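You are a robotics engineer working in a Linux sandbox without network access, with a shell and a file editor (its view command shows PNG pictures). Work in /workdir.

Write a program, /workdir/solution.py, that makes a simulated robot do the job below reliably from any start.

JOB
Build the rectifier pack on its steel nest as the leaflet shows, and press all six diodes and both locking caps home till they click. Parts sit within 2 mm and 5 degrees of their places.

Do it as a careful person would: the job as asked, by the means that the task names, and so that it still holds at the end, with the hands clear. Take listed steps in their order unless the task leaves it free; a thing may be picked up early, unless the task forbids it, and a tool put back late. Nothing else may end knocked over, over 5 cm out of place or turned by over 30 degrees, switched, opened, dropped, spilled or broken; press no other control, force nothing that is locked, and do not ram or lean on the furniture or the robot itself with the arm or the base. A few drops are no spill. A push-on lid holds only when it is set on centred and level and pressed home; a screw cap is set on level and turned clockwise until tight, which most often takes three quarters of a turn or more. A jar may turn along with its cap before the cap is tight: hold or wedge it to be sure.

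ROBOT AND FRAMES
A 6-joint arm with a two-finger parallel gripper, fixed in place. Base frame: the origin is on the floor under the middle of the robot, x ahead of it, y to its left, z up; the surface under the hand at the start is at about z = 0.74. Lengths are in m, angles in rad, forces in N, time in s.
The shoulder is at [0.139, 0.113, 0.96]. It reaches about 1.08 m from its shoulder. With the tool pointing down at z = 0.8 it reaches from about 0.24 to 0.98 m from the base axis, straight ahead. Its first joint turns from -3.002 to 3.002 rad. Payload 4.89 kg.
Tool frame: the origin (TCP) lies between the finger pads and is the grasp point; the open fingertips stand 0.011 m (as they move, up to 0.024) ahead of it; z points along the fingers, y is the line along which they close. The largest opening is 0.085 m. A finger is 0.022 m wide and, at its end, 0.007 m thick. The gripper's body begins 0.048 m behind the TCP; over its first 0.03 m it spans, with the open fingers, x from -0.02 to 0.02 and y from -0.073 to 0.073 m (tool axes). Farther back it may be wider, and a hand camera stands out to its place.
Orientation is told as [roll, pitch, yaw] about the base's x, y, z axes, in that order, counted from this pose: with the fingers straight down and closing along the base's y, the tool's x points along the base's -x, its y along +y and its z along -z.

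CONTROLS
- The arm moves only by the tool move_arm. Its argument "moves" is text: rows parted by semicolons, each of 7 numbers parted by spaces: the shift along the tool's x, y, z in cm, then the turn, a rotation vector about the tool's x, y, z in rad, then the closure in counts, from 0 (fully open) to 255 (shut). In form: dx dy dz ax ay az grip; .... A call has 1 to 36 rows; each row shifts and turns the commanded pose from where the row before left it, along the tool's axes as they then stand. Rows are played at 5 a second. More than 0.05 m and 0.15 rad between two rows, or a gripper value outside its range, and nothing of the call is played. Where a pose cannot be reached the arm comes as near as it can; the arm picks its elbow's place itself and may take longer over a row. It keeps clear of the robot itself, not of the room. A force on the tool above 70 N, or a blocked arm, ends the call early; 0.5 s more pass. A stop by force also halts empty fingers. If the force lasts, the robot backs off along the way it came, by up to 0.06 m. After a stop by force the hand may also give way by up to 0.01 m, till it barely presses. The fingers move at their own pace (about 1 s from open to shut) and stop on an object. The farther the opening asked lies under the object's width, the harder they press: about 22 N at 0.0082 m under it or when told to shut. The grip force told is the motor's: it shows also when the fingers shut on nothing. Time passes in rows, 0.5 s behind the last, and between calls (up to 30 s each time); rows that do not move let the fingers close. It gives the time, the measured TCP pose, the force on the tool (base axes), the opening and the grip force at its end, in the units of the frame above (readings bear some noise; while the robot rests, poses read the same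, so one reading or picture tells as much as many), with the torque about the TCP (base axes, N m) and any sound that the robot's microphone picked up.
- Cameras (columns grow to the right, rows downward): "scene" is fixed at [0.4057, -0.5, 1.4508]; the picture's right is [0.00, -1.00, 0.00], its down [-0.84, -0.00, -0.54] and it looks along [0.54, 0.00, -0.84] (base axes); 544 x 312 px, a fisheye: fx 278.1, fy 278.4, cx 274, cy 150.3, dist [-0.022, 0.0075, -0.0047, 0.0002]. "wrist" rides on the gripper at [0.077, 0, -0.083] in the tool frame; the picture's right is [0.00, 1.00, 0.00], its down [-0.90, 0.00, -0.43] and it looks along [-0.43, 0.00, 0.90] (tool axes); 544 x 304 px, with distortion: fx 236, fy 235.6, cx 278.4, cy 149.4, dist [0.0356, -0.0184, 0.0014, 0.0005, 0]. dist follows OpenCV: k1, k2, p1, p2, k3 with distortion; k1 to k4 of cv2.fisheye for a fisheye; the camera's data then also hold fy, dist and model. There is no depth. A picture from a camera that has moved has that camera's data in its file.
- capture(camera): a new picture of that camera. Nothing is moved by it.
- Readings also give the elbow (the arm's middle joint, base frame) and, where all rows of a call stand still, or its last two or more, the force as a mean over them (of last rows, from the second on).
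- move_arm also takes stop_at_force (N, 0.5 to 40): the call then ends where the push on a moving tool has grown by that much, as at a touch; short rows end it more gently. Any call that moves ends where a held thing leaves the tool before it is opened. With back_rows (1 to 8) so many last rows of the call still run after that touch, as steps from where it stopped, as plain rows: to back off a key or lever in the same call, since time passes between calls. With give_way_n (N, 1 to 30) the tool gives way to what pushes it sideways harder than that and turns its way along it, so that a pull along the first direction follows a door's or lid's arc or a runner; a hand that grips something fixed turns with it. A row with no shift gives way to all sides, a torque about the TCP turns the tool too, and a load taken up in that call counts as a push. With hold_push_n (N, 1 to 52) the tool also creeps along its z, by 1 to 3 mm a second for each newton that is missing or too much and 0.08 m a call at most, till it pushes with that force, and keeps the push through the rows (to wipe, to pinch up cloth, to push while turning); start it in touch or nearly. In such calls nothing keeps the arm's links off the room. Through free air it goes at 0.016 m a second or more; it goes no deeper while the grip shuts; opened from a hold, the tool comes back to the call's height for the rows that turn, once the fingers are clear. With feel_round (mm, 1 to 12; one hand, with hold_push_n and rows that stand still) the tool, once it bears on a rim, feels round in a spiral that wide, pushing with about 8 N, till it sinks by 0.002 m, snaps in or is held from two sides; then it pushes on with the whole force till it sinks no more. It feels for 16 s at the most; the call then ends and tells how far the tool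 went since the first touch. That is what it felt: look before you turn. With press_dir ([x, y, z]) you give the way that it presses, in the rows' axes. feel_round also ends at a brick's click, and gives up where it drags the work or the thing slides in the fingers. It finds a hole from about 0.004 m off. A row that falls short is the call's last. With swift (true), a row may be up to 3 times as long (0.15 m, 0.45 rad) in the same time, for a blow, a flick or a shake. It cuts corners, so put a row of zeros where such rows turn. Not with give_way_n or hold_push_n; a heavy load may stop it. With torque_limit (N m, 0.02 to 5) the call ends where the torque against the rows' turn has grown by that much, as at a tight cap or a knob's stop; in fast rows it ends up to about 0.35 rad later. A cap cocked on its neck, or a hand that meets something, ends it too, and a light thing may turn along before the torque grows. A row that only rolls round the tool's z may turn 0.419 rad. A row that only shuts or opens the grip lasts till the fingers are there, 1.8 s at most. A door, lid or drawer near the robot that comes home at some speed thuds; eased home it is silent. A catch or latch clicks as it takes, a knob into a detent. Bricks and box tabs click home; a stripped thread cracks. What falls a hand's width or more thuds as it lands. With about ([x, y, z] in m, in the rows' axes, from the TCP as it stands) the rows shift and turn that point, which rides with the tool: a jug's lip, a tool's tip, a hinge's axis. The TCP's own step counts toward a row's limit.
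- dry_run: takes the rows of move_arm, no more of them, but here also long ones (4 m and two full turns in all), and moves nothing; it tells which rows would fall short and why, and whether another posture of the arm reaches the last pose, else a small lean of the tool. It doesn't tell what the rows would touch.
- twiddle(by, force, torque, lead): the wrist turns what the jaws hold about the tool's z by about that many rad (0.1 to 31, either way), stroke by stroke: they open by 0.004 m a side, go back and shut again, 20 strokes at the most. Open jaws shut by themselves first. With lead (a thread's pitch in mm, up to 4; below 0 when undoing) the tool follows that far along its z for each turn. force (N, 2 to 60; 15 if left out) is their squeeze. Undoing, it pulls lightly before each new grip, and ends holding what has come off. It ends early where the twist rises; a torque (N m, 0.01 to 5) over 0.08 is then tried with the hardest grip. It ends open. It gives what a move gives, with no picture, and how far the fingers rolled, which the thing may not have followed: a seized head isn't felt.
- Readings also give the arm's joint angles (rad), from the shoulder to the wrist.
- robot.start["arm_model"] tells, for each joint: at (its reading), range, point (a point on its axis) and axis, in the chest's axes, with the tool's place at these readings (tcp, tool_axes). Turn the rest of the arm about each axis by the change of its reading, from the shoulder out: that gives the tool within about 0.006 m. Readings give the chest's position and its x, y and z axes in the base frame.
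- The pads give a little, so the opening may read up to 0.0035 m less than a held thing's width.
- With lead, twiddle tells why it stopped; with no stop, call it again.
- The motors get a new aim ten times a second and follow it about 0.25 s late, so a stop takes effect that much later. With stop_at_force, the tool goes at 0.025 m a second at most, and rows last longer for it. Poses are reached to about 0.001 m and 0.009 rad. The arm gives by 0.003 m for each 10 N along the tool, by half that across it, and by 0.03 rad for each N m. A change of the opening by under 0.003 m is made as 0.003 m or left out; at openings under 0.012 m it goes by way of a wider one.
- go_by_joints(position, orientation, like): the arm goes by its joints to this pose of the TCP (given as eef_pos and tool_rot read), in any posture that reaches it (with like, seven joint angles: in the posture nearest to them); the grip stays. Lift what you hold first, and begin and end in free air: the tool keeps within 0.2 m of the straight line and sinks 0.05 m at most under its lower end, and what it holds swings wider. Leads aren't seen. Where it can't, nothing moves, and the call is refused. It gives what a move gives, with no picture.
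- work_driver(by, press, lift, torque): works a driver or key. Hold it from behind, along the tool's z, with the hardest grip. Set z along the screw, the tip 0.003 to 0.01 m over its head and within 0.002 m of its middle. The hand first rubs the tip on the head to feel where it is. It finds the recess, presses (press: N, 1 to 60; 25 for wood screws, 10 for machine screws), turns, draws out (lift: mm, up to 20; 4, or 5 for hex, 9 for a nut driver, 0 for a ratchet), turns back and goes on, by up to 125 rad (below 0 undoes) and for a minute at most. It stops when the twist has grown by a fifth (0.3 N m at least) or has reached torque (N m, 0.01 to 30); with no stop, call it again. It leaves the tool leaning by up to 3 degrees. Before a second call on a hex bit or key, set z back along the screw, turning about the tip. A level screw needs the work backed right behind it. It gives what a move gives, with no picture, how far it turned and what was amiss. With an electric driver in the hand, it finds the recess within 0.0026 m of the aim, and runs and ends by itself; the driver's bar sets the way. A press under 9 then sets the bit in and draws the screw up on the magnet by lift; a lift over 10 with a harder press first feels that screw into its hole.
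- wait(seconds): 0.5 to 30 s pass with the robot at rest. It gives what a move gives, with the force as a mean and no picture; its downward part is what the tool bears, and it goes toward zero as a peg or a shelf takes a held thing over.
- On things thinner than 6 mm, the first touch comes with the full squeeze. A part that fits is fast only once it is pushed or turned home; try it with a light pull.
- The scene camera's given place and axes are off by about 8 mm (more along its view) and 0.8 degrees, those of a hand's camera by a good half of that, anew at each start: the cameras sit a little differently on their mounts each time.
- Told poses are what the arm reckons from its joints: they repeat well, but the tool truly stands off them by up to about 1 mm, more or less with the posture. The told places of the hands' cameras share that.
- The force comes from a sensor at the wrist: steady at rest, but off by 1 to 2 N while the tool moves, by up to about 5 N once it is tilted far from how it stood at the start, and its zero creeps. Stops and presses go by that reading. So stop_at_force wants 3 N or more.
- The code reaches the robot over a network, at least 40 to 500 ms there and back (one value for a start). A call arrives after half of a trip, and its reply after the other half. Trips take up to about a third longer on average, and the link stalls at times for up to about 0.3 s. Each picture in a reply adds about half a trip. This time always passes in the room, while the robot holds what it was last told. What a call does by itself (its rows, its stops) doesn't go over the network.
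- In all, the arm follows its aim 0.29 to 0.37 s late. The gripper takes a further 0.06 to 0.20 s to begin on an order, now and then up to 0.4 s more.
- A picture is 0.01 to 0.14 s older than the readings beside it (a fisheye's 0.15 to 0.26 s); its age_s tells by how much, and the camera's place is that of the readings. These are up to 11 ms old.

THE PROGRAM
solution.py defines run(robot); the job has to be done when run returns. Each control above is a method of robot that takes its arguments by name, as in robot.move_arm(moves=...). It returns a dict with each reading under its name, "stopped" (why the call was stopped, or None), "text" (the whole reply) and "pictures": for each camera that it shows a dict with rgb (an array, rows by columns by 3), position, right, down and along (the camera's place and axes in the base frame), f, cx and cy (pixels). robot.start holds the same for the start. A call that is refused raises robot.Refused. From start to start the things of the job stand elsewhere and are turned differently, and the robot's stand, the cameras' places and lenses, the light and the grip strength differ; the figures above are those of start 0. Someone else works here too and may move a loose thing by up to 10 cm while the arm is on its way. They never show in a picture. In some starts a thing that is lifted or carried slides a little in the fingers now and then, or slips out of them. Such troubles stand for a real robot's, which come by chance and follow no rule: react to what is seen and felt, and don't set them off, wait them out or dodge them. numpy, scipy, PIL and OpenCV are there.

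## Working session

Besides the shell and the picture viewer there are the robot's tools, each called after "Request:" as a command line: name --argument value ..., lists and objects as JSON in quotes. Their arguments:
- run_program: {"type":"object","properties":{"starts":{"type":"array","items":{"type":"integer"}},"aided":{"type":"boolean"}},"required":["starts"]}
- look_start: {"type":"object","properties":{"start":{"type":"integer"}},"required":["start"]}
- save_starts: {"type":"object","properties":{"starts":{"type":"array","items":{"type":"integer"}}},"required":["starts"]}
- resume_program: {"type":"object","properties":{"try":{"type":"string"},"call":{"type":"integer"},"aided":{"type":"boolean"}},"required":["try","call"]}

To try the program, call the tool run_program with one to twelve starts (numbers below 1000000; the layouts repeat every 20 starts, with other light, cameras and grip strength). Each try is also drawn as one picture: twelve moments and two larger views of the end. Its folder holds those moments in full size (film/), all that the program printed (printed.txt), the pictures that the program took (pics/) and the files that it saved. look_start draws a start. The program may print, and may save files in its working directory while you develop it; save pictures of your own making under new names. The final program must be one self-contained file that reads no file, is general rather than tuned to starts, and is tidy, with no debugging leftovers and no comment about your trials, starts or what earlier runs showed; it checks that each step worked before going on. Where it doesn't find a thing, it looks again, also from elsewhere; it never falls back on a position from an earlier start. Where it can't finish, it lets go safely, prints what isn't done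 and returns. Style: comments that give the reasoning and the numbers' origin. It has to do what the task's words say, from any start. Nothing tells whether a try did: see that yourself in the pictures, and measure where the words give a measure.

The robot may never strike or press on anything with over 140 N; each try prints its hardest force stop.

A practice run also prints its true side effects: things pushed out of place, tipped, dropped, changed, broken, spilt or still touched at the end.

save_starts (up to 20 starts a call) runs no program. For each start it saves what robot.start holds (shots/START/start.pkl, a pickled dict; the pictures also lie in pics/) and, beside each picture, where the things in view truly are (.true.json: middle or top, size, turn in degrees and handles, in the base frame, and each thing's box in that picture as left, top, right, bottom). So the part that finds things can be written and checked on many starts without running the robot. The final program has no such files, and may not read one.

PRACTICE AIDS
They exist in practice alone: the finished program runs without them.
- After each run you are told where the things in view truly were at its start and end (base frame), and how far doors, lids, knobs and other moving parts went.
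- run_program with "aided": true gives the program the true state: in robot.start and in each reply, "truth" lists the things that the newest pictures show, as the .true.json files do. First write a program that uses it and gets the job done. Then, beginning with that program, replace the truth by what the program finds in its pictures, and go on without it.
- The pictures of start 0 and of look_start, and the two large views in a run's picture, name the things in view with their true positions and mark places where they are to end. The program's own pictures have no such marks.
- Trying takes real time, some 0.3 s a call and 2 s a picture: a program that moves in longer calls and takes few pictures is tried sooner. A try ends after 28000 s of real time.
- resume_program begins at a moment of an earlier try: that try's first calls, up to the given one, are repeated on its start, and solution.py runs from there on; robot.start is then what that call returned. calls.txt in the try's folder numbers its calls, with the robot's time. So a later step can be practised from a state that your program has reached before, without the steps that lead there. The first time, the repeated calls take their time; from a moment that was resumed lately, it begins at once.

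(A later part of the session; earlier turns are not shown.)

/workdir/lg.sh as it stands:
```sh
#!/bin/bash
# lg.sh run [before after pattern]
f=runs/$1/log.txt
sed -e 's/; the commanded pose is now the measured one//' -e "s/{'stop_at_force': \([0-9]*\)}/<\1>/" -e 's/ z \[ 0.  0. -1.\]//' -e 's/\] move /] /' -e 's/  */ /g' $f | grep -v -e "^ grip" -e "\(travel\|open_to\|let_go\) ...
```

Request:
run_program --starts '[12,13,14,15,16,17,18,19,20,21,22,23]'

```text
start 12: the program ran to its end; ended at 758 s after 343 calls; force stops 0; side effects: none; picture: runs/019_start12/film.png
truly, at the start (base frame, m): large heat sink middle [0.661, 0.271, 0.754], turned 44.0 degrees; lead frame middle [0.809, 0.297, 0.744], turned -143.0 degrees; small heat sink middle [0.859, 0.167, 0.747], turned -106.0 degrees; black diode middle [0.585, 0.031, 0.746], turned 93.0 degrees; black diode middle [0.859, 0.002, 0.746], turned -38.0 degrees; black diode middle [0.59, -0.279, 0.746], turned 163.0 degrees; red diode middle [0.583, 0.104, 0.746], turned -177.0 degrees; red diode middle [0.707, -0.157, 0.746], turned 134.0 degrees; red diode middle [0.546, -0.053, 0.746], turned -93.0 degrees; locking cap middle [0.89, -0.102, 0.746], turned 19.0 degrees; locking cap middle [0.64, 0.004, 0.746], turned 34.0 degrees; rectifier leaflet middle [1.028, 0.012, 0.873], turned -93.0 degrees
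truly, at the end (base frame, m): large heat sink middle [0.747, 0.08, 0.77], turned -90.0 degrees; lead frame middle [0.743, 0.082, 0.766], turned -90.0 degrees; small heat sink middle [0.741, 0.079, 0.777], turned -90.0 degrees; black diode middle [0.757, 0.037, 0.768], turned 91.0 degrees; black diode middle [0.757, 0.122, 0.768], turned 52.0 degrees; black diode middle [0.779, 0.08, 0.768], turned 126.0 degrees; red diode middle [0.744, 0.056, 0.782], turned 106.0 degrees; red diode middle [0.757, 0.079, 0.782], turned 105.0 degrees; red diode middle [0.744, 0.103, 0.782], turned 75.0 degrees; locking cap middle [0.722, 0.044, 0.782], turned 27.0 degrees; locking cap middle [0.722, 0.115, 0.782], turned 42.0 degrees; rectifier leaflet middle [1.028, 0.012, 0.873], turned -93.0 degrees; bearing carton middle [0.752, 0.405, 0.748], turned -85.0 degrees; regulator carton middle [0.637, 0.405, 0.75], turned -4.0 degrees; brush carton middle [0.847, 0.49, 0.748], turned -98.0 degrees; brown mailer right inner wall middle [0.683, 0.512, 0.741], turned to 0.0 degrees (shut 90.0, open 0.0)
truly, parts that move: brown mailer right inner wall turns from 90 (shut) to 0 (open) degrees: 0 at the start, 0 to 0 on the way, 0 at the end; brown mailer right wall top turns from 90 (shut) to 0 (open) degrees: 0 at the start, 0 to 0 on the way, 0 at the end; brown mailer right back ear turns from 90 (shut) to 0 (open) degrees: 0 at the start, 0 to 0 on the way, 0 at the end; brown mailer right outer wall turns from 90 (shut) to 0 (open) degrees: -0 at the start, -0 to -0 on the way, -0 at the end; brown mailer right front ear turns from 90 (shut) to 0 (open) degrees: -0 at the start, -0 to -0 on the way, -0 at the end; brown mailer right lid wing turns from 90 (shut) to 0 (open) degrees: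 0 at the start, 0 to 0 on the way, 0 at the end
real s 611 cpu 50 pics 65 left 0 [] []

start 13: the program ran to its end; ended at 711 s after 346 calls; force stops 0; side effects: none; picture: runs/019_start13/film.png
truly, at the start (base frame, m): large heat sink middle [0.509, 0.283, 0.754], turned 30.0 degrees; lead frame middle [0.653, 0.282, 0.744], turned -93.0 degrees; small heat sink middle [0.761, 0.31, 0.747], turned -70.0 degrees; black diode middle [0.478, -0.201, 0.746], turned 37.0 degrees; black diode middle [0.529, 0.134, 0.746], turned -5.0 degrees; black diode middle [0.721, 0.06, 0.746], turned 167.0 degrees; red diode middle [0.773, 0.035, 0.746], turned 90.0 degrees; locking cap middle [0.575, 0.124, 0.746], turned -179.0 degrees; locking cap middle [0.744, 0.097, 0.746], turned -127.0 degrees; regulator carton middle [0.537, 0.455, 0.75], turned -4.0 degrees
truly, at the end (base frame, m): large heat sink middle [0.647, 0.13, 0.77], turned -90.0 degrees; lead frame middle [0.644, 0.132, 0.766], turned -90.0 degrees; small heat sink middle [0.641, 0.13, 0.777], turned -90.0 degrees; black diode middle [0.657, 0.173, 0.768], turned 70.0 degrees; black diode middle [0.679, 0.13, 0.768], turned 106.0 degrees; black diode middle [0.657, 0.088, 0.768], turned 140.0 degrees; red diode middle [0.644, 0.106, 0.782], turned 106.0 degrees; red diode middle [0.644, 0.154, 0.782], turned 65.0 degrees; red diode middle [0.656, 0.13, 0.782], turned 4.0 degrees; locking cap middle [0.622, 0.166, 0.782], turned -170.0 degrees; locking cap middle [0.622, 0.095, 0.782], turned -118.0 degrees; rectifier leaflet middle [0.934, 0.165, 0.873], turned -88.0 degrees; bearing carton middle [0.652, 0.455, 0.748], turned -85.0 degrees; regulator carton middle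 [0.537, 0.455, 0.75], turned -4.0 degrees; brush carton middle [0.747, 0.54, 0.748], turned -98.0 degrees; brown mailer right inner wall middle [0.583, 0.562, 0.741], turned to 0.0 degrees (shut 90.0, open 0.0)
truly, parts that move: brown mailer right inner wall turns from 90 (shut) to 0 (open) degrees: 0 at the start, 0 to 0 on the way, 0 at the end; brown mailer right wall top turns from 90 (shut) to 0 (open) degrees: 0 at the start, 0 to 0 on the way, 0 at the end; brown mailer right outer wall turns from 90 (shut) to 0 (open) degrees: -0 at the start, -0 to -0 on the way, -0 at the end; brown mailer right front ear turns from 90 (shut) to 0 (open) degrees: -0 at the start, -0 to -0 on the way, -0 at the end; brown mailer right back ear turns from 90 (shut) to 0 (open) degrees: 0 at the start, 0 to 0 on the way, 0 at the end; brown mailer right lid wing turns from 90 (shut) to 0 (open) degrees: 0 at the start, 0 to 0 on the way, 0 at the end; brown mailer lid turns from 90 (shut) to 0 (open) degrees: -0 at the start, -0 to -0 on the way, -0 at the end
real s 604 cpu 50 pics 62 left 0 [] []

start 14: the program ran to its end; ended at 894 s after 306 calls; force stops 0; side effects: rect plus is still touched; picture: runs/019_start14/film.png
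truly, at the start (base frame, m): large heat sink middle [0.545, 0.034, 0.754], turned -86.0 degrees; lead frame middle [0.676, 0.242, 0.744], turned -109.0 degrees; small heat sink middle [0.792, 0.085, 0.747], turned 65.0 degrees; black diode middle [0.764, -0.237, 0.746], turned 78.0 degrees; black diode middle [0.641, -0.078, 0.746], turned 55.0 degrees; black diode middle [0.708, -0.158, 0.746], turned 12.0 degrees; red diode middle [0.778, 0.178, 0.746], turned -159.0 degrees; red diode middle [0.515, -0.091, 0.746], turned 159.0 degrees; red diode middle [0.824, 0.005, 0.746], turned -130.0 degrees; locking cap middle [0.732, -0.201, 0.746], turned 27.0 degrees; locking cap middle [0.838, -0.051, 0.746], turned 47.0 degrees
truly, at the end (base frame, m): large heat sink middle [0.697, 0.03, 0.77], turned -90.0 degrees; lead frame middle [0.693, 0.032, 0.766], turned -90.0 degrees; small heat sink middle [0.665, 0.386, 0.901], turned -135.0 degrees; black diode middle [0.729, 0.03, 0.768], turned 19.0 degrees; black diode middle [0.706, 0.072, 0.768], turned 70.0 degrees; red diode middle [0.778, 0.178, 0.746], turned -159.0 degrees; red diode middle [0.515, -0.091, 0.746], turned 159.0 degrees; red diode middle [0.824, 0.005, 0.746], turned -130.0 degrees; bearing carton middle [0.702, 0.355, 0.748], turned -85.0 degrees; regulator carton middle [0.587, 0.355, 0.75], turned -4.0 degrees; brown mailer right inner wall middle [0.633, 0.462, 0.741], turned to 0.0 degrees (shut 90.0, open 0.0); brown mailer right wall top middle [0.633, 0.499, 0.741], turned to 0.0 degrees (shut 90.0, open 0.0); brush carton middle [0.797, 0.44, 0.748], turned -98.0 degrees; brown mailer right outer wall middle [0.633, 0.537, 0.741], turned to -0.0 degrees (shut 90.0, open 0.0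); brown mailer right back ear middle [0.723, 0.55, 0.741], turned to 0.0 degrees (shut 90.0, open 0.0); brown mailer right front ear middle [0.543, 0.55, 0.741], turned to -0.0 degrees (shut 90.0, open 0.0)
truly, parts that move: brown mailer right inner wall turns from 90 (shut) to 0 (open) degrees: 0 at the start, 0 to 0 on the way, 0 at the end; brown mailer right wall top turns from 90 (shut) to 0 (open) degrees: 0 at the start, 0 to 0 on the way, 0 at the end; brown mailer right back ear turns from 90 (shut) to 0 (open) degrees: 0 at the start, 0 to 0 on the way, 0 at the end; brown mailer right outer wall turns from 90 (shut) to 0 (open) degrees: -0 at the start, -0 to -0 on the way, -0 at the end; brown mailer right front ear turns from 90 (shut) to 0 (open) degrees: -0 at the start, -0 to -0 on the way, -0 at the end; brown mailer front wall turns from 90 (shut) to 0 (open) degrees: 0 at the start, 0 to 0 on the way, 0 at the end; brown mailer right lid wing turns from 90 (shut) to 0 (open) degrees: 0 at the start, 0 to 0 on the way, 0 at the end
real s 994 cpu 318 pics 95 left 6 ["the small heat sink won't go into its place", 'the fingers missed the small heat sink', 'no loose small heat sink is to be seen'] ['Stopping: no loose small heat sink is to be seen. Not fitted: small heat sink, red diode, red diode, red diode, locking cap, locking cap.']

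start 15: the program ran to its end; ended at 673 s after 345 calls; force stops 0; side effects: none; picture: runs/019_start15/film.png
truly, at the start (base frame, m): large heat sink middle [0.386, -0.623, 0.754], turned 5.0 degrees; lead frame middle [0.365, -0.745, 0.744], turned 150.0 degrees; small heat sink middle [0.338, -0.862, 0.747], turned -9.0 degrees; black diode middle [0.269, -0.648, 0.746], turned 33.0 degrees; black diode middle [0.217, -0.593, 0.746], turned 42.0 degrees; red diode middle [0.084, -0.633, 0.746], turned -73.0 degrees; locking cap middle [0.218, -0.638, 0.746], turned 78.0 degrees
truly, at the end (base frame, m): large heat sink middle [0.18, -0.747, 0.77], turned 180.0 degrees; lead frame middle [0.181, -0.744, 0.766], turned -180.0 degrees; small heat sink middle [0.18, -0.741, 0.777], turned -180.0 degrees; black diode middle [0.223, -0.757, 0.768], turned 0.0 degrees; black diode middle [0.138, -0.757, 0.768], turned 21.0 degrees; black diode middle [0.18, -0.779, 0.768], turned 14.0 degrees; red diode middle [0.156, -0.744, 0.782], turned 19.0 degrees; red diode middle [0.203, -0.744, 0.782], turned 10.0 degrees; red diode middle [0.18, -0.756, 0.782], turned -19.0 degrees; locking cap middle [0.216, -0.722, 0.782], turned 86.0 degrees; locking cap middle [0.144, -0.722, 0.782], turned -118.0 degrees; bearing carton middle [0.505, -0.752, 0.748], turned -175.0 degrees; regulator carton middle [0.505, -0.637, 0.75], turned -94.0 degrees; rectifier leaflet middle [0.251, -1.068, 0.873], turned 171.0 degrees; brush carton middle [0.59, -0.847, 0.748], turned 172.0 degrees; brown mailer right inner wall middle [0.612, -0.683, 0.741], turned to 0.0 degrees (shut 90.0, open 0.0)
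truly, parts that move: brown mailer right inner wall turns from 90 (shut) to 0 (open) degrees: 0 at the start, 0 to 0 on the way, 0 at the end; brown mailer right wall top turns from 90 (shut) to 0 (open) degrees: 0 at the start, 0 to 0 on the way, 0 at the end; brown mailer right outer wall turns from 90 (shut) to 0 (open) degrees: -0 at the start, -0 to -0 on the way, -0 at the end; brown mailer right front ear turns from 90 (shut) to 0 (open) degrees: -0 at the start, -0 to -0 on the way, -0 at the end; brown mailer right back ear turns from 90 (shut) to 0 (open) degrees: 0 at the start, 0 to 0 on the way, 0 at the end; brown mailer right lid wing turns from 90 (shut) to 0 (open) degrees: 0 at the start, 0 to 0 on the way, 0 at the end
real s 587 cpu 52 pics 66 left 0 ['row 7: the held thing left the tool'] []

start 16: the program ran to its end; ended at 661 s after 333 calls; force stops 0; side effects: none; picture: runs/019_start16/film.png
truly, at the start (base frame, m): large heat sink middle [0.576, 0.013, 0.754], turned -133.0 degrees; lead frame middle [0.615, 0.211, 0.744], turned -31.0 degrees; small heat sink middle [0.831, 0.032, 0.747], turned 169.0 degrees; black diode middle [0.634, 0.13, 0.746], turned -61.0 degrees; black diode middle [0.779, -0.138, 0.746], turned -48.0 degrees; black diode middle [0.633, -0.099, 0.746], turned -144.0 degrees; red diode middle [0.607, -0.159, 0.746], turned -41.0 degrees; red diode middle [0.516, -0.136, 0.746], turned 36.0 degrees; red diode middle [0.785, -0.038, 0.746], turned 175.0 degrees; locking cap middle [0.647, -0.235, 0.746], turned -137.0 degrees
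truly, at the end (base frame, m): large heat sink middle [0.697, 0.03, 0.77], turned -90.0 degrees; lead frame middle [0.694, 0.032, 0.766], turned -90.0 degrees; small heat sink middle [0.692, 0.03, 0.777], turned -90.0 degrees; black diode middle [0.707, -0.012, 0.768], turned 112.0 degrees; black diode middle [0.707, 0.073, 0.768], turned 40.0 degrees; black diode middle [0.729, 0.03, 0.768], turned 107.0 degrees; red diode middle [0.694, 0.007, 0.782], turned 110.0 degrees; red diode middle [0.694, 0.054, 0.782], turned 59.0 degrees; red diode middle [0.707, 0.03, 0.782], turned 98.0 degrees; locking cap middle [0.672, -0.005, 0.782], turned -131.0 degrees; locking cap middle [0.672, 0.066, 0.782], turned 50.0 degrees; rectifier leaflet middle [0.994, 0.023, 0.873], turned -91.0 degrees; bearing carton middle [0.702, 0.355, 0.748], turned -85.0 degrees; regulator carton middle [0.587, 0.355, 0.75], turned -4.0 degrees; brush carton middle [0.797, 0.44, 0.748], turned -98.0 degrees; brown mailer right inner wall middle [0.633, 0.462, 0.741], turned to 0.0 degrees (shut 90.0, open 0.0)
truly, parts that move: brown mailer right inner wall turns from 90 (shut) to 0 (open) degrees: 0 at the start, 0 to 0 on the way, 0 at the end; brown mailer right wall top turns from 90 (shut) to 0 (open) degrees: 0 at the start, 0 to 0 on the way, 0 at the end; brown mailer right back ear turns from 90 (shut) to 0 (open) degrees: 0 at the start, 0 to 0 on the way, 0 at the end; brown mailer right outer wall turns from 90 (shut) to 0 (open) degrees: -0 at the start, -0 to -0 on the way, -0 at the end; brown mailer right front ear turns from 90 (shut) to 0 (open) degrees: -0 at the start, -0 to -0 on the way, -0 at the end; brown mailer right lid wing turns from 90 (shut) to 0 (open) degrees: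 0 at the start, 0 to 0 on the way, 0 at the end
real s 570 cpu 50 pics 65 left 0 [] []

start 17: the program ran to its end; ended at 639 s after 327 calls; force stops 0; side effects: none; picture: runs/019_start17/film.png
truly, at the start (base frame, m): large heat sink middle [0.558, 0.129, 0.754], turned -170.0 degrees; lead frame middle [0.697, 0.216, 0.744], turned -86.0 degrees; small heat sink middle [0.808, 0.18, 0.747], turned -25.0 degrees; black diode middle [0.569, -0.208, 0.746], turned 37.0 degrees; red diode middle [0.647, -0.153, 0.746], turned -44.0 degrees; red diode middle [0.562, -0.042, 0.746], turned 80.0 degrees; locking cap middle [0.586, -0.075, 0.746], turned 95.0 degrees; locking cap middle [0.572, -0.261, 0.746], turned 178.0 degrees; regulator carton middle [0.587, 0.355, 0.75], turned -4.0 degrees
truly, at the end (base frame, m): large heat sink middle [0.697, 0.03, 0.77], turned -90.0 degrees; lead frame middle [0.693, 0.032, 0.766], turned -90.0 degrees; small heat sink middle [0.691, 0.03, 0.777], turned -90.0 degrees; black diode middle [0.729, 0.03, 0.768], turned 106.0 degrees; black diode middle [0.707, 0.072, 0.768], turned 62.0 degrees; black diode middle [0.707, -0.013, 0.768], turned 107.0 degrees; red diode middle [0.694, 0.054, 0.782], turned 59.0 degrees; red diode middle [0.706, 0.03, 0.782], turned 16.0 degrees; red diode middle [0.694, 0.006, 0.782], turned 109.0 degrees; locking cap middle [0.672, -0.006, 0.782], turned 99.0 degrees; locking cap middle [0.672, 0.065, 0.782], turned -174.0 degrees; bearing carton middle [0.702, 0.355, 0.748], turned -85.0 degrees; regulator carton middle [0.587, 0.355, 0.75], turned -4.0 degrees; rectifier leaflet middle [1.029, 0.057, 0.873], turned -98.0 degrees; brush carton middle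 [0.797, 0.44, 0.748], turned -98.0 degrees; brown mailer right inner wall middle [0.633, 0.462, 0.741], turned to 0.0 degrees (shut 90.0, open 0.0)
truly, parts that move: brown mailer right inner wall turns from 90 (shut) to 0 (open) degrees: 0 at the start, 0 to 0 on the way, 0 at the end; brown mailer right wall top turns from 90 (shut) to 0 (open) degrees: 0 at the start, 0 to 0 on the way, 0 at the end; brown mailer right back ear turns from 90 (shut) to 0 (open) degrees: 0 at the start, 0 to 0 on the way, 0 at the end; brown mailer right outer wall turns from 90 (shut) to 0 (open) degrees: -0 at the start, -0 to -0 on the way, -0 at the end; brown mailer right front ear turns from 90 (shut) to 0 (open) degrees: -0 at the start, -0 to -0 on the way, -0 at the end; brown mailer right lid wing turns from 90 (shut) to 0 (open) degrees: 0 at the start, 0 to 0 on the way, 0 at the end
real s 562 cpu 50 pics 62 left 0 [] []

start 18: the program ran to its end; ended at 735 s after 354 calls; force stops 0; side effects: none; picture: runs/019_start18/film.png
truly, at the start (base frame, m): large heat sink middle [0.608, 0.275, 0.754], turned -86.0 degrees; lead frame middle [0.761, 0.218, 0.744], turned -113.0 degrees; small heat sink middle [0.868, 0.357, 0.747], turned -175.0 degrees; black diode middle [0.845, 0.07, 0.746], turned 128.0 degrees; black diode middle [0.642, -0.182, 0.746], turned 169.0 degrees; red diode middle [0.749, -0.217, 0.746], turned -24.0 degrees; red diode middle [0.615, 0.076, 0.746], turned -83.0 degrees; red diode middle [0.735, -0.162, 0.746], turned -112.0 degrees; locking cap middle [0.57, 0.072, 0.746], turned 102.0 degrees
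truly, at the end (base frame, m): large heat sink middle [0.747, 0.08, 0.77], turned -90.0 degrees; lead frame middle [0.744, 0.081, 0.766], turned -90.0 degrees; small heat sink middle [0.741, 0.08, 0.777], turned -90.0 degrees; black diode middle [0.757, 0.122, 0.768], turned 56.0 degrees; black diode middle [0.779, 0.08, 0.768], turned 106.0 degrees; black diode middle [0.757, 0.037, 0.768], turned 110.0 degrees; red diode middle [0.757, 0.08, 0.782], turned 103.0 degrees; red diode middle [0.744, 0.103, 0.782], turned 67.0 degrees; red diode middle [0.744, 0.056, 0.782], turned 89.0 degrees; locking cap middle [0.722, 0.044, 0.782], turned -23.0 degrees; locking cap middle [0.722, 0.115, 0.782], turned 109.0 degrees; rectifier leaflet middle [0.993, 0.023, 0.873], turned -87.0 degrees; bearing carton middle [0.752, 0.405, 0.748], turned -85.0 degrees; regulator carton middle [0.637, 0.405, 0.75], turned -4.0 degrees; brush carton middle [0.847, 0.49, 0.748], turned -98.0 degrees
truly, parts that move: brown mailer right inner wall turns from 90 (shut) to 0 (open) degrees: 0 at the start, 0 to 0 on the way, 0 at the end; brown mailer right wall top turns from 90 (shut) to 0 (open) degrees: 0 at the start, 0 to 0 on the way, 0 at the end; brown mailer right back ear turns from 90 (shut) to 0 (open) degrees: 0 at the start, 0 to 0 on the way, 0 at the end; brown mailer right outer wall turns from 90 (shut) to 0 (open) degrees: -0 at the start, -0 to -0 on the way, -0 at the end; brown mailer right front ear turns from 90 (shut) to 0 (open) degrees: -0 at the start, -0 to -0 on the way, -0 at the end
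real s 624 cpu 64 pics 67 left 0 ['the fingers missed the lead frame'] []

start 19: the program ran to its end; ended at 825 s after 397 calls; force stops 9, the hardest at 82 N; side effects: none; picture: runs/019_start19/film.png
truly, at the start (base frame, m): large heat sink middle [0.624, 0.195, 0.754], turned 77.0 degrees; lead frame middle [0.783, 0.268, 0.744], turned 170.0 degrees; small heat sink middle [0.816, 0.369, 0.747], turned -8.0 degrees; black diode middle [0.851, 0.161, 0.746], turned 4.0 degrees; black diode middle [0.61, -0.182, 0.746], turned 108.0 degrees; black diode middle [0.749, -0.042, 0.746], turned -130.0 degrees; red diode middle [0.817, 0.158, 0.746], turned -105.0 degrees; red diode middle [0.771, 0.024, 0.746], turned 10.0 degrees; red diode middle [0.702, -0.089, 0.746], turned 164.0 degrees; locking cap middle [0.712, -0.04, 0.746], turned -90.0 degrees; locking cap middle [0.588, -0.046, 0.746], turned -174.0 degrees
truly, at the end (base frame, m): large heat sink middle [0.663, 0.102, 0.765], turned -90.0 degrees; lead frame middle [0.66, 0.104, 0.76], turned -90.0 degrees; small heat sink middle [0.654, 0.102, 0.769], turned -90.0 degrees; black diode middle [0.673, 0.145, 0.764], turned 68.0 degrees; black diode middle [0.694, 0.102, 0.77], turned 12.0 degrees; black diode middle [0.673, 0.06, 0.764], turned 118.0 degrees; red diode middle [0.656, 0.079, 0.775], turned 106.0 degrees; red diode middle [0.656, 0.126, 0.775], turned 66.0 degrees; red diode middle [0.668, 0.102, 0.778], turned 110.0 degrees; locking cap middle [0.635, 0.067, 0.77], turned -84.0 degrees; locking cap middle [0.604, 0.129, 0.746], turned -15.0 degrees; regulator carton middle [0.637, 0.455, 0.75], turned -4.0 degrees; bearing carton middle [0.752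, 0.455, 0.748], turned -85.0 degrees; rectifier leaflet middle [0.993, 0.012, 0.873], turned -87.0 degrees
truly, parts that move: brown mailer right inner wall turns from 90 (shut) to 0 (open) degrees: 0 at the start, 0 to 0 on the way, 0 at the end; brown mailer right wall top turns from 90 (shut) to 0 (open) degrees: 0 at the start, 0 to 0 on the way, 0 at the end; brown mailer right back ear turns from 90 (shut) to 0 (open) degrees: 0 at the start, 0 to 0 on the way, 0 at the end; brown mailer right outer wall turns from 90 (shut) to 0 (open) degrees: -0 at the start, -0 to -0 on the way, -0 at the end; brown mailer right lid wing turns from 90 (shut) to 0 (open) degrees: 0 at the start, 0 to 0 on the way, 0 at the end; brown mailer right front ear turns from 90 (shut) to 0 (open) degrees: -0 at the start, -0 to -0 on the way, -0 at the end; brown mailer back wall turns from 90 (shut) to 0 (open) degrees: -0 at the start, -0 to -0 on the way, -0 at the end; brown mailer lid turns from 90 (shut) to 0 (open) degrees: -0 at the start, -0 to -0 on the way, -0 at the end
real s 730 cpu 69 pics 68 left 1 ["the locking cap doesn't sit in its place", 'row 7: the force on the tool passed its limit at 70 N (the readings are from after the stop)', 'the arm fell short of a pose', 'row 2: the force on the tool passed its limit at 73 N (the readings are from after the stop)', 'the arm fell short of a pose', 'row 2: the force on the tool passed its limit at 73 N (the readings are from after the stop)', 'the arm fell short of a pose', 'row 2: the force on the tool passed its limit at 71 N (the readings are from after the stop)', 'row 5: the force on the tool passed its limit at 70 N (the readings are from after the stop)', 'the arm fell short of a pose', 'row 2: the force on the tool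 passed its limit at 74 N (the readings are from after the stop)', 'the arm fell short of a pose', 'row 2: the force on the tool passed its limit at 73 N (the readings are from after the stop)', 'the arm fell short of a pose', 'row 2: the force on the tool passed its limit at 71 N (the readings are from after the stop)', 'the arm fell short of a pose'] ['Stopping: the locking cap could not be fitted. Not fitted: locking cap.']

start 20: the program ran to its end; ended at 695 s after 328 calls; force stops 0; side effects: none; picture: runs/019_start20/film.png
truly, at the start (base frame, m): large heat sink middle [0.531, -0.284, 0.754], turned -167.0 degrees; lead frame middle [0.703, -0.299, 0.744], turned -153.0 degrees; small heat sink middle [0.748, -0.398, 0.747], turned -146.0 degrees; black diode middle [0.477, -0.53, 0.746], turned 152.0 degrees; black diode middle [0.439, -0.414, 0.746], turned -168.0 degrees; black diode middle [0.354, -0.628, 0.746], turned 86.0 degrees; red diode middle [0.46, -0.605, 0.746], turned -44.0 degrees; red diode middle [0.347, -0.485, 0.746], turned -35.0 degrees; locking cap middle [0.554, -0.545, 0.746], turned 0.0 degrees; locking cap middle [0.409, -0.485, 0.746], turned 107.0 degrees
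truly, at the end (base frame, m): large heat sink middle [0.549, -0.437, 0.77], turned -135.0 degrees; lead frame middle [0.548, -0.433, 0.766], turned -135.0 degrees; small heat sink middle [0.545, -0.433, 0.777], turned -135.0 degrees; black diode middle [0.572, -0.459, 0.768], turned 62.0 degrees; black diode middle [0.587, -0.414, 0.768], turned 26.0 degrees; black diode middle [0.526, -0.474, 0.768], turned 58.0 degrees; red diode middle [0.564, -0.418, 0.782], turned 26.0 degrees; red diode middle [0.556, -0.443, 0.782], turned -26.0 degrees; red diode middle [0.53, -0.452, 0.782], turned 29.0 degrees; locking cap middle [0.507, -0.444, 0.782], turned -6.0 degrees; locking cap middle [0.557, -0.394, 0.782], turned 115.0 degrees; bearing carton middle [0.783, -0.21, 0.748], turned -130.0 degrees; regulator carton middle [0.701, -0.129, 0.75], turned -49.0 degrees; rectifier leaflet middle [0.711, -0.726, 0.873], turned -133.0 degrees; brush carton middle [0.91, -0.217, 0.748], turned -143.0 degrees; brown mailer right inner wall middle [0.81, -0.086, 0.741], turned to 0.0 degrees (shut 90.0, open 0.0)
truly, parts that move: brown mailer right inner wall turns from 90 (shut) to 0 (open) degrees: 0 at the start, 0 to 0 on the way, 0 at the end; brown mailer right wall top turns from 90 (shut) to 0 (open) degrees: 0 at the start, 0 to 0 on the way, 0 at the end; brown mailer right back ear turns from 90 (shut) to 0 (open) degrees: 0 at the start, 0 to 0 on the way, 0 at the end; brown mailer right outer wall turns from 90 (shut) to 0 (open) degrees: -0 at the start, -0 to -0 on the way, -0 at the end; brown mailer right front ear turns from 90 (shut) to 0 (open) degrees: -0 at the start, -0 to -0 on the way, -0 at the end; brown mailer right lid wing turns from 90 (shut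) to 0 (open) degrees: 0 at the start, 0 to 0 on the way, 0 at the end; brown mailer back wall turns from 90 (shut) to 0 (open) degrees: -0 at the start, -0 to -0 on the way, -0 at the end
real s 580 cpu 46 pics 61 left 0 [] []

start 21: the program ran to its end; ended at 751 s after 369 calls; force stops 0; side effects: none; picture: runs/019_start21/film.png
truly, at the start (base frame, m): large heat sink middle [0.661, 0.18, 0.754], turned -105.0 degrees; lead frame middle [0.694, 0.328, 0.744], turned -164.0 degrees; small heat sink middle [0.82, 0.299, 0.747], turned -132.0 degrees; black diode middle [0.743, 0.228, 0.746], turned -84.0 degrees; black diode middle [0.637, -0.026, 0.746], turned -55.0 degrees; black diode middle [0.765, -0.031, 0.746], turned -136.0 degrees; red diode middle [0.718, -0.077, 0.746], turned -85.0 degrees; locking cap middle [0.633, -0.071, 0.746], turned -94.0 degrees; locking cap middle [0.713, -0.13, 0.746], turned 79.0 degrees
truly, at the end (base frame, m): large heat sink middle [0.797, 0.13, 0.77], turned -90.0 degrees; lead frame middle [0.794, 0.132, 0.766], turned -90.0 degrees; small heat sink middle [0.791, 0.13, 0.777], turned -89.0 degrees; black diode middle [0.829, 0.13, 0.768], turned 131.0 degrees; black diode middle [0.807, 0.173, 0.768], turned 52.0 degrees; black diode middle [0.807, 0.088, 0.768], turned -42.0 degrees; red diode middle [0.794, 0.154, 0.782], turned 77.0 degrees; red diode middle [0.806, 0.131, 0.782], turned 74.0 degrees; red diode middle [0.794, 0.107, 0.782], turned 117.0 degrees; locking cap middle [0.772, 0.166, 0.782], turned -87.0 degrees; locking cap middle [0.772, 0.094, 0.782], turned 89.0 degrees; bearing carton middle [0.802, 0.455, 0.748], turned -85.0 degrees; regulator carton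 middle [0.687, 0.455, 0.75], turned -4.0 degrees; rectifier leaflet middle [1.096, 0.028, 0.873], turned -104.0 degrees; brush carton middle [0.897, 0.54, 0.748], turned -98.0 degrees; brown mailer right inner wall middle [0.733, 0.562, 0.741], turned to 0.0 degrees (shut 90.0, open 0.0)
truly, parts that move: brown mailer right inner wall turns from 90 (shut) to 0 (open) degrees: 0 at the start, 0 to 0 on the way, 0 at the end; brown mailer right wall top turns from 90 (shut) to 0 (open) degrees: 0 at the start, 0 to 0 on the way, 0 at the end; brown mailer right outer wall turns from 90 (shut) to 0 (open) degrees: -0 at the start, -0 to -0 on the way, -0 at the end; brown mailer right back ear turns from 90 (shut) to 0 (open) degrees: 0 at the start, 0 to 0 on the way, 0 at the end; brown mailer right lid wing turns from 90 (shut) to 0 (open) degrees: 0 at the start, 0 to 0 on the way, 0 at the end; brown mailer right front ear turns from 90 (shut) to 0 (open) degrees: -0 at the start, -0 to -0 on the way, -0 at the end
real s 609 cpu 58 pics 71 left 0 ['the fingers missed the black diode', 'row 5: the held thing left the tool'] []

start 22: the program ran to its end; ended at 847 s after 373 calls; force stops 0; side effects: none; picture: runs/019_start22/film.png
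truly, at the start (base frame, m): large heat sink middle [0.689, 0.168, 0.754], turned 11.0 degrees; lead frame middle [0.633, 0.016, 0.744], turned 135.0 degrees; small heat sink middle [0.876, 0.181, 0.747], turned -178.0 degrees; black diode middle [0.71, -0.21, 0.746], turned -55.0 degrees; black diode middle [0.902, 0.068, 0.746], turned -175.0 degrees; black diode middle [0.582, -0.088, 0.746], turned -171.0 degrees; red diode middle [0.696, -0.285, 0.746], turned 148.0 degrees; red diode middle [0.721, -0.156, 0.746], turned -50.0 degrees; red diode middle [0.665, -0.166, 0.746], turned -29.0 degrees; locking cap middle [0.915, -0.056, 0.746], turned 6.0 degrees
truly, at the end (base frame, m): large heat sink middle [0.747, -0.02, 0.77], turned -90.0 degrees; lead frame middle [0.744, -0.019, 0.766], turned -90.0 degrees; small heat sink middle [0.741, -0.02, 0.777], turned -90.0 degrees; black diode middle [0.757, -0.063, 0.768], turned 103.0 degrees; black diode middle [0.757, 0.022, 0.768], turned 109.0 degrees; black diode middle [0.779, -0.02, 0.768], turned 12.0 degrees; red diode middle [0.744, -0.044, 0.782], turned 110.0 degrees; red diode middle [0.757, -0.02, 0.782], turned -8.0 degrees; red diode middle [0.744, 0.003, 0.782], turned 70.0 degrees; locking cap middle [0.722, -0.056, 0.782], turned 10.0 degrees; locking cap middle [0.722, 0.016, 0.782], turned -162.0 degrees; bearing carton middle [0.752, 0.305, 0.748], turned -85.0 degrees; regulator carton middle [0.637, 0.305, 0.75], turned -4.0 degrees; rectifier leaflet middle [1.08, -0.008, 0.873], turned -96.0 degrees; brush carton middle [0.847, 0.39, 0.748], turned -98.0 degrees; brown mailer right inner wall middle [0.683, 0.412, 0.741], turned to 0.0 degrees (shut 90.0, open 0.0)
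truly, parts that move: brown mailer right inner wall turns from 90 (shut) to 0 (open) degrees: 0 at the start, 0 to 0 on the way, 0 at the end; brown mailer right wall top turns from 90 (shut) to 0 (open) degrees: 0 at the start, 0 to 0 on the way, 0 at the end; brown mailer right back ear turns from 90 (shut) to 0 (open) degrees: 0 at the start, 0 to 0 on the way, 0 at the end; brown mailer right outer wall turns from 90 (shut) to 0 (open) degrees: -0 at the start, -0 to -0 on the way, -0 at the end; brown mailer right front ear turns from 90 (shut) to 0 (open) degrees: -0 at the start, -0 to -0 on the way, -0 at the end; brown mailer right lid wing turns from 90 (shut) to 0 (open) degrees: 0 at the start, 0 to 0 on the way, 0 at the end; brown mailer back wall turns from 90 (shut) to 0 (open) degrees: -0 at the start, -0 to -0 on the way, -0 at the end; brown mailer lid turns from 90 (shut) to 0 (open) degrees: -0 at the start, -0 to -0 on the way, -0 at the end
real s 706 cpu 82 pics 70 left 0 ['row 6: the held thing left the tool', 'row 5: the held thing left the tool'] []

start 23: the program ran to its end; ended at 768 s after 374 calls; force stops 0; side effects: none; picture: runs/019_start23/film.png
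truly, at the start (base frame, m): large heat sink middle [0.663, 0.079, 0.754], turned 87.0 degrees; lead frame middle [0.661, 0.286, 0.744], turned -172.0 degrees; small heat sink middle [0.835, 0.211, 0.747], turned 133.0 degrees; black diode middle [0.905, 0.051, 0.746], turned 51.0 degrees; black diode middle [0.683, -0.131, 0.746], turned -39.0 degrees; red diode middle [0.717, -0.058, 0.746], turned -126.0 degrees; red diode middle [0.733, -0.244, 0.746], turned -158.0 degrees; red diode middle [0.82, -0.066, 0.746], turned 164.0 degrees; locking cap middle [0.732, -0.196, 0.746], turned -59.0 degrees; locking cap middle [0.894, 0.095, 0.746], turned 43.0 degrees
truly, at the end (base frame, m): large heat sink middle [0.797, 0.08, 0.77], turned -90.0 degrees; lead frame middle [0.794, 0.082, 0.766], turned -90.0 degrees; small heat sink middle [0.791, 0.08, 0.777], turned -90.0 degrees; black diode middle [0.807, 0.123, 0.768], turned -31.0 degrees; black diode middle [0.807, 0.037, 0.768], turned 109.0 degrees; black diode middle [0.829, 0.08, 0.768], turned 121.0 degrees; red diode middle [0.794, 0.056, 0.782], turned 108.0 degrees; red diode middle [0.807, 0.08, 0.782], turned 124.0 degrees; red diode middle [0.794, 0.104, 0.782], turned 70.0 degrees; locking cap middle [0.772, 0.116, 0.782], turned -41.0 degrees; locking cap middle [0.772, 0.044, 0.782], turned 35.0 degrees; rectifier leaflet middle [1.078, 0.133, 0.873], turned -90.0 degrees; bearing carton middle [0.802, 0.405, 0.748], turned -85.0 degrees; regulator carton middle [0.687, 0.405, 0.75], turned -4.0 degrees; brush carton middle [0.897, 0.49, 0.748], turned -98.0 degrees; brown mailer right inner wall middle [0.733, 0.512, 0.741], turned to 0.0 degrees (shut 90.0, open 0.0)
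truly, parts that move: brown mailer right inner wall turns from 90 (shut) to 0 (open) degrees: 0 at the start, 0 to 0 on the way, 0 at the end; brown mailer right wall top turns from 90 (shut) to 0 (open) degrees: 0 at the start, 0 to 0 on the way, 0 at the end; brown mailer right outer wall turns from 90 (shut) to 0 (open) degrees: -0 at the start, -0 to -0 on the way, -0 at the end; brown mailer right back ear turns from 90 (shut) to 0 (open) degrees: 0 at the start, 0 to 0 on the way, 0 at the end; brown mailer right lid wing turns from 90 (shut) to 0 (open) degrees: 0 at the start, 0 to 0 on the way, 0 at the end; brown mailer right front ear turns from 90 (shut) to 0 (open) degrees: -0 at the start, -0 to -0 on the way, -0 at the end; brown mailer front wall turns from 90 (shut) to 0 (open) degrees: 0 at the start, 0 to 0 on the way, 0 at the end
real s 636 cpu 58 pics 68 left 0 ['row 30: the held thing left the tool', 'the fingers missed the locking cap'] []
```

```bash
cd /workdir; ./lg.sh 019_start14 22 30 "won't go" | head -90; cat show.py
```

```text
[150] put tips [ 30.1 -11. 61.6] gap 18.5 F [0.6 0.4 0.3] 
[151] put/feel <8> tips [ 30.8 -11.7 23.1] gap 18.5 F [-1.1 -0.3 4. ] 
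 left 0.67 [ 0.18 -0.69 0.67 -0.28 2.74 -1.76]
[156] pic 31 look_at_pack
 sits 0.69 [ 0.04 0.47 -0.08 12.99 -32.46 7.31]
[159] pic 32 approach
 found small heat sink 0.85 [127.5 49.9 0. ] yaw 155.0 z [0. 0. 1.]
 take small heat sink put [108.7 72.3 25. ] yaw -140.0 open 38.5 cost 1.74
[162] take/feel <5> tips [109.4 71.9 2.4] gap 38.4 F [0.7 0.1 0.1] 
[164] take tips [109.4 72.1 61.8] gap 27.5 F [ 0.5 0.3 -0.4] 
[166] pic 33 put
 held small heat sink moved [-0.12 -0.49 -0.68] [ 0.2 0.1 -0.9] agree 0.78 like 0.00
 refit large heat sink [-1.2 -1. 16. ] yaw 0.3 z [0. 0. 1.] agree 0.45
[167] put tips [ 25.1 -13.6 62.6] gap 27.5 F [-0.6 0.4 -0.4] 
[168] put/feel <8> tips [ 24.8 -13.6 45.3] gap 27.5 F [-0.1 0.6 -0.5] stopped in row 13: TOUCH 
 left 14.39 [-0.26 -0.03 14.39 3.32 1.64 0.36]
[170] pic 34 put
 held small heat sink moved [ 0.04 -0.02 -0.2 ] [ 0.3 0.5 -0.1] agree 0.77 like 0.00
 refit large heat sink [-2. -1.2 16. ] yaw 0.0 z [0. 0. 1.] agree 0.44
[171] put tips [ 23.9 -14.3 61.9] gap 27.5 F [-0.1 -0.1 -0.4] 
[172] put/feel <8> tips [ 24.9 -13.8 44.2] gap 27.5 F [1.2 1.4 1.1] stopped in row 13: TOUCH 
 left 13.31 [ 0.57 0.37 13.31 0. -1.97 -4.02]
Trying again: the small heat sink won't go into its place
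[174] recover/free/lay_aside/set_down/feel <3> tips [-123.7 -44. 2.3] gap 27.5 F [-0.5 0.2 0.3] 
[175] recover/free/lay_aside/set_down/feel <3> tips [-123.7 -44. 1.6] gap 27.5 F [ 0. -0.5 0.3] stopped in row 3: TOUCH 
[180] pic 35 recover/look_round
[182] pic 36 recover/look_round
 found small heat sink 0.98 [-149.8 -32. 0. ] yaw 0.1 z [0. 0. 1.]
 found small heat sink 0.95 [-149.5 -30. 0. ] yaw 0.0 z [0. 0. 1.]
 strayplate small heat sink 0.65 [-150.3 -31.2 2.4] yaw 0.1 z [0. 0. 1.]
 take small heat sink shift [-121.1 -31.1 27.4] yaw -89.9 z [-0. -0. -1.] open 38.5 cost 1.30
[185] recover/retrieve/take/feel <5> tips [-121. -30.8 4.9] gap 38.4 F [0.1 0.3 0.2] 
Trying again: the fingers missed the small heat sink
[191] pic 37 recover/look_round
[193] pic 38 recover/look_round
 strayplate small heat sink 0.30 [-46.2 6. 61.4] yaw 121.1 z [0.01 0.04 1. ]
[195] pic 39 approach/seek
[197] pic 40 approach/seek
[199] pic 41 approach/seek
[201] pic 42 approach/seek
[203] pic 43 approach/seek
[205] pic 44 approach/seek
[207] pic 45 approach/seek
[209] pic 46 approach/seek
[211] pic 47 approach/seek
[213] pic 48 approach/seek/look_round
[215] pic 49 approach/seek/look_round
 strayplate small heat sink 0.36 [-1.7 -0.6 21.2] yaw -1.0 z [-0.17 0.07 0.98]
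[217] pic 50 approach/seek/look_round
[219] pic 51 approach/seek/look_round
 strayplate small heat sink 0.27 [-113.2 -175.7 58.1] yaw -37.8 z [-0.3 -0.23 0.93]
[221] pic 52 approach/seek/look_round
[223] pic 53 approach/seek/look_round
from tl import *
# show.py run idx,idx cols scale [halfw halfh]
L,b,P=runlog(sys.argv[1]); ims=[]
idx=[]
for part in sys.argv[2].split(','):
    a=part.split('-'); idx+=list(range(int(a[0]),min(int(a[-1])+1,len(L['pics']))))
cols=int(sys.argv[3]); sc=float(sys.argv[4])
for i in idx:
    p=P(i); crop=None
    if len(sys.argv)>5:
        u,v=p.project(apply(p.tool,UP*0.024)); w,h=int(sys.argv[5]),int(sys.argv[6]); v-=int(sys.argv[7]) if len(sys.argv)>7 else 10; crop=(u-w,v-h,u+w,v+h)
    im=overlay(p,[(SH[n],T) for k,n,T in L['marks'] if k==i],sc,crop,0.8).copy()
    cv2.putText(im,f"{i} {L['pics'][i][0][-22:]}",(3,14),0,0.5,(255,255,255),1); ims.append(im)
recm.grid(ims,cols,'v/a.png')
```

View /workdir/runs/019_start14/film.png

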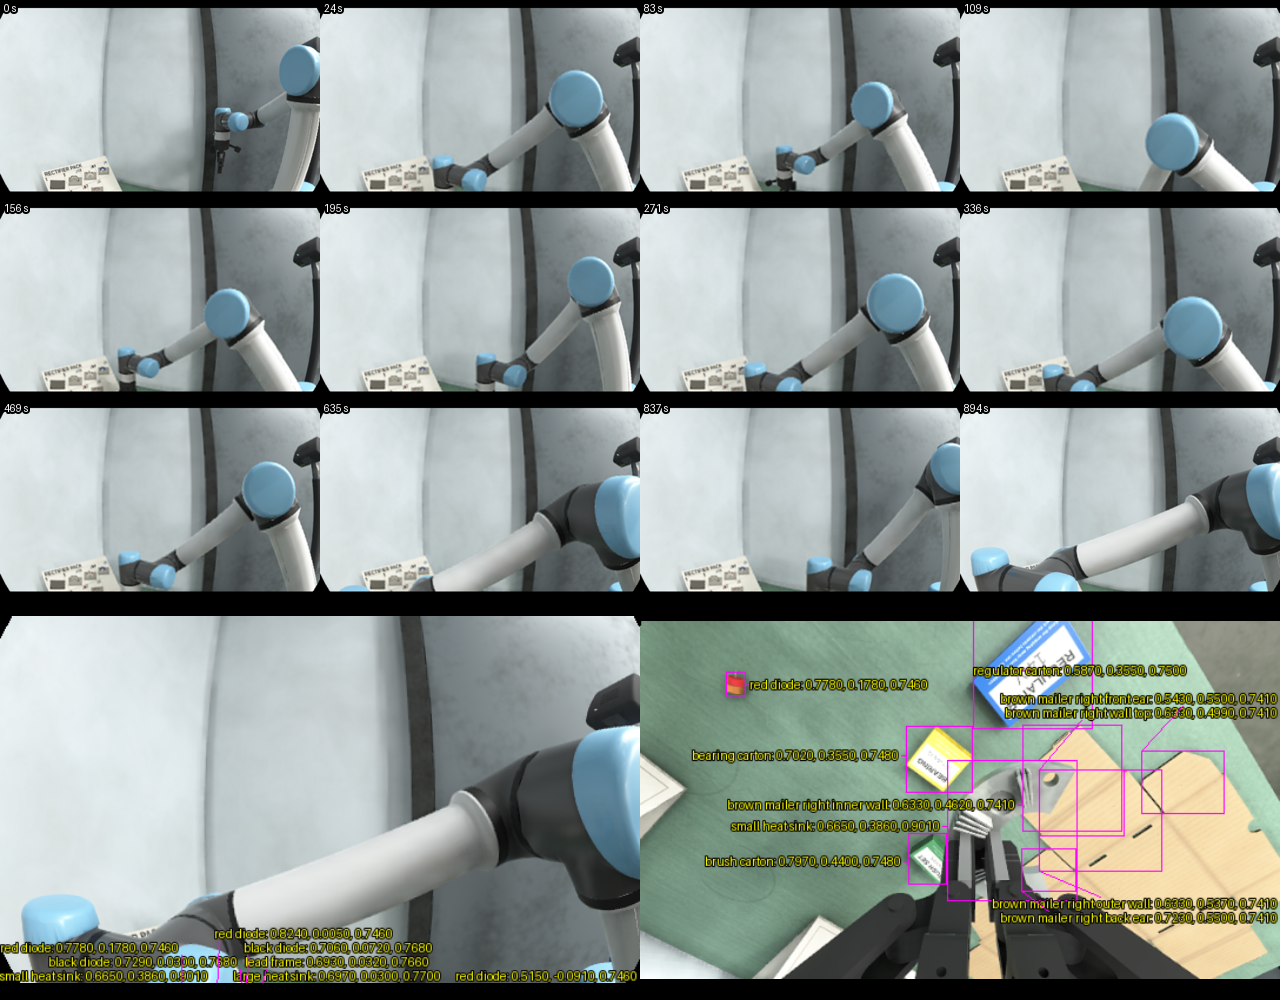

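View /workdir/runs/019_start19/film.png

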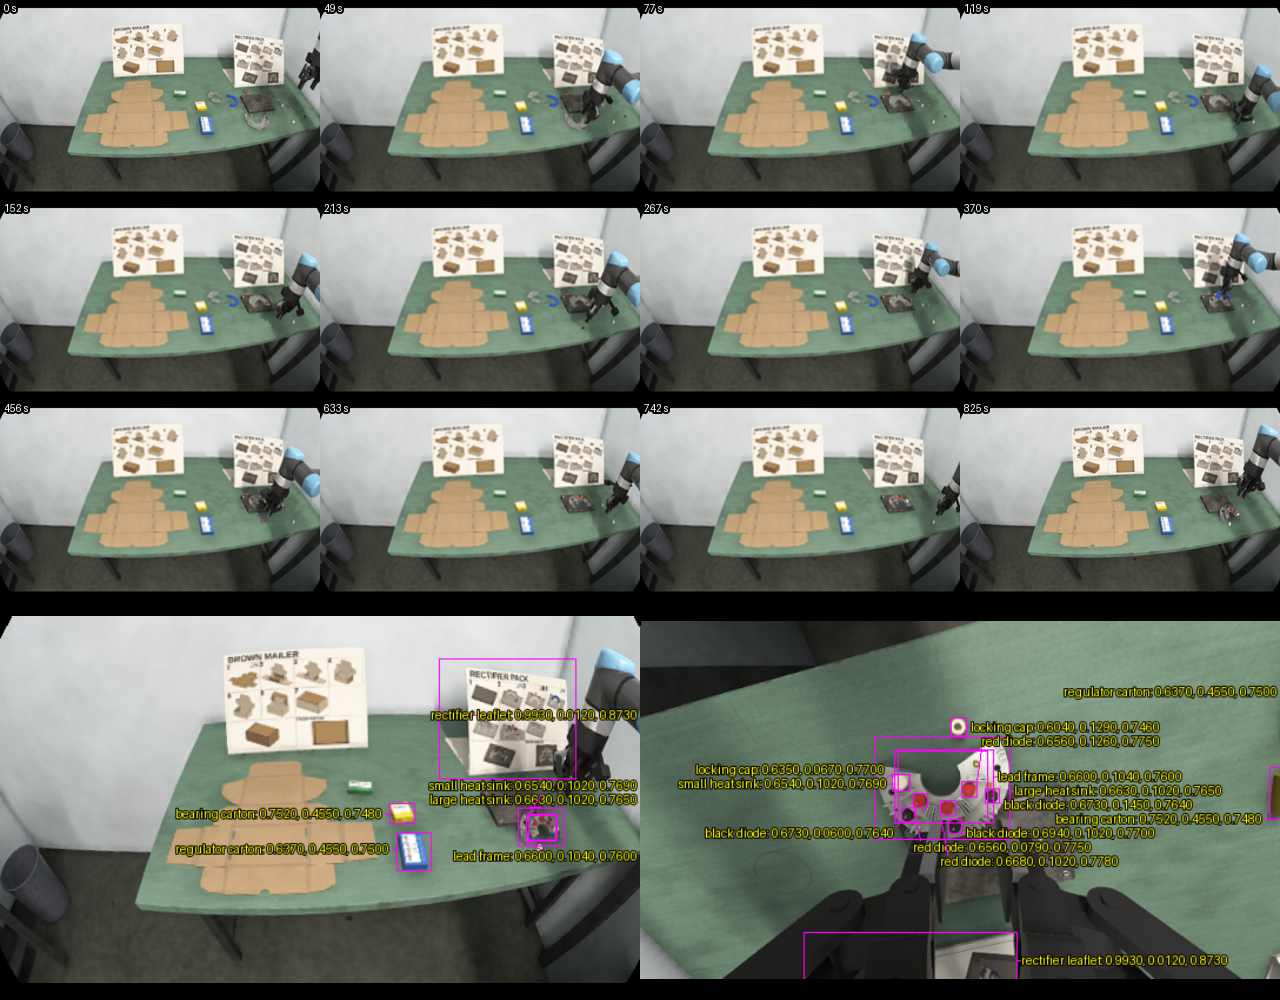

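```bash
cd /workdir && grep -n "" runs/019_start14/log.txt | sed -n '/\[183\]/,/\[192\]/p' | cut -c1-200; grep -n "refit\|sits\|left" runs/019_start14/log.txt | cut -c1-160;  python3 show.py 019_start14 30,31,33,34 2 3 110 75 25
```

```text
272:[183] move recover/retrieve/take/open_to  tips [-126.3  -47.6   86.2] gap 38.4 F [ 0.   0.1 -0.2]  
273:[184] move recover/retrieve/take/travel  tips [-121.7  -30.4   34.9] gap 38.4 F [-0.2  0.2  0.6]  
274:[185] move recover/retrieve/take/feel {'stop_at_force': 5} tips [-121.   -30.8    4.9] gap 38.4 F [0.1 0.3 0.2]  
275:[186] move recover/retrieve/take/open_to  tips [-121.2  -31.     5.9] gap 6.1 F [-2.4  0.7  7.5]  
276:Trying again: the fingers missed the small heat sink
277:[187] move recover/free/let_go/open_to  tips [-121.2  -30.9    6. ] gap 13.2 F [0.2 0.4 0.1]  
278:[188] move recover/free/let_go  tips [-121.3  -30.9   62.2] gap 13.2 F [ 0.3 -0.1 -0.5]  
279:[189] move recover/look_round/open_to  tips [-121.2  -31.    62.1] gap 6.3 F [0.5 0.  0. ]  
280:[190] move recover/look_round/travel  tips [-124.9  -28.3   84.1] gap 6.1 F [-0.1  0.3 -1. ]  
281:[191] pic 37 recover/look_round
282:[192] move recover/look_round/travel  tips [-124.4  -34.1   84.4] gap 6.1 F [-0.2  0.5  0.3]  
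56:   refit steel nest [ 0.3 -0.5  0. ] yaw 0.1 z [0. 0. 1.] agree 0.44
59:    left 0.89 [-0.72  0.19  0.89  2.45  1.24 -1.79]
65:    sits 0.72 [-0.38 -0.38  0.35 -0.88 -8.76 -1.79]
102:   refit large heat sink [-0.9 -0.8 16. ] yaw -0.1 z [0. 0. 1.] agree 0.65
105:    left 3.84 [-0.25 -0.52  3.84  2.   -0.   -1.76]
111:    sits 0.7
149:   refit large heat sink [-0.1  1.2 16. ] yaw -0.1 z [0. 0. 1.] agree 0.59
152:    left 3.27 [ 0.15  0.18  3.27 -0.73 -4.18  3.22]
158:    sits 0.86
195:   refit large heat sink [-0.1 -0.6 16. ] yaw -0.1 z [0. 0. 1.] agree 0.66
198:    left 3.49 [ 0.59 -0.23  3.49  0.57  0.82  2.5 ]
204:    sits 0.8
223:   refit large heat sink [-0.9  1.1 16. ] yaw 0.3 z [0. 0. 1.] agree 0.46
226:    left 0.67 [ 0.18 -0.69  0.67 -0.28  2.74 -1.76]
232:    sits 0.69 [  0.04   0.47  -0.08  12.99 -32.46   7.31]
246:   refit large heat sink [-1.2 -1.  16. ] yaw 0.3 z [0. 0. 1.] agree 0.45
249:    left 14.39 [-0.26 -0.03 14.39  3.32  1.64  0.36]
253:   refit large heat sink [-2.  -1.2 16. ] yaw 0.0 z [0. 0. 1.] agree 0.44
256:    left 13.31 [ 0.57  0.37 13.31  0.   -1.97 -4.02]
```

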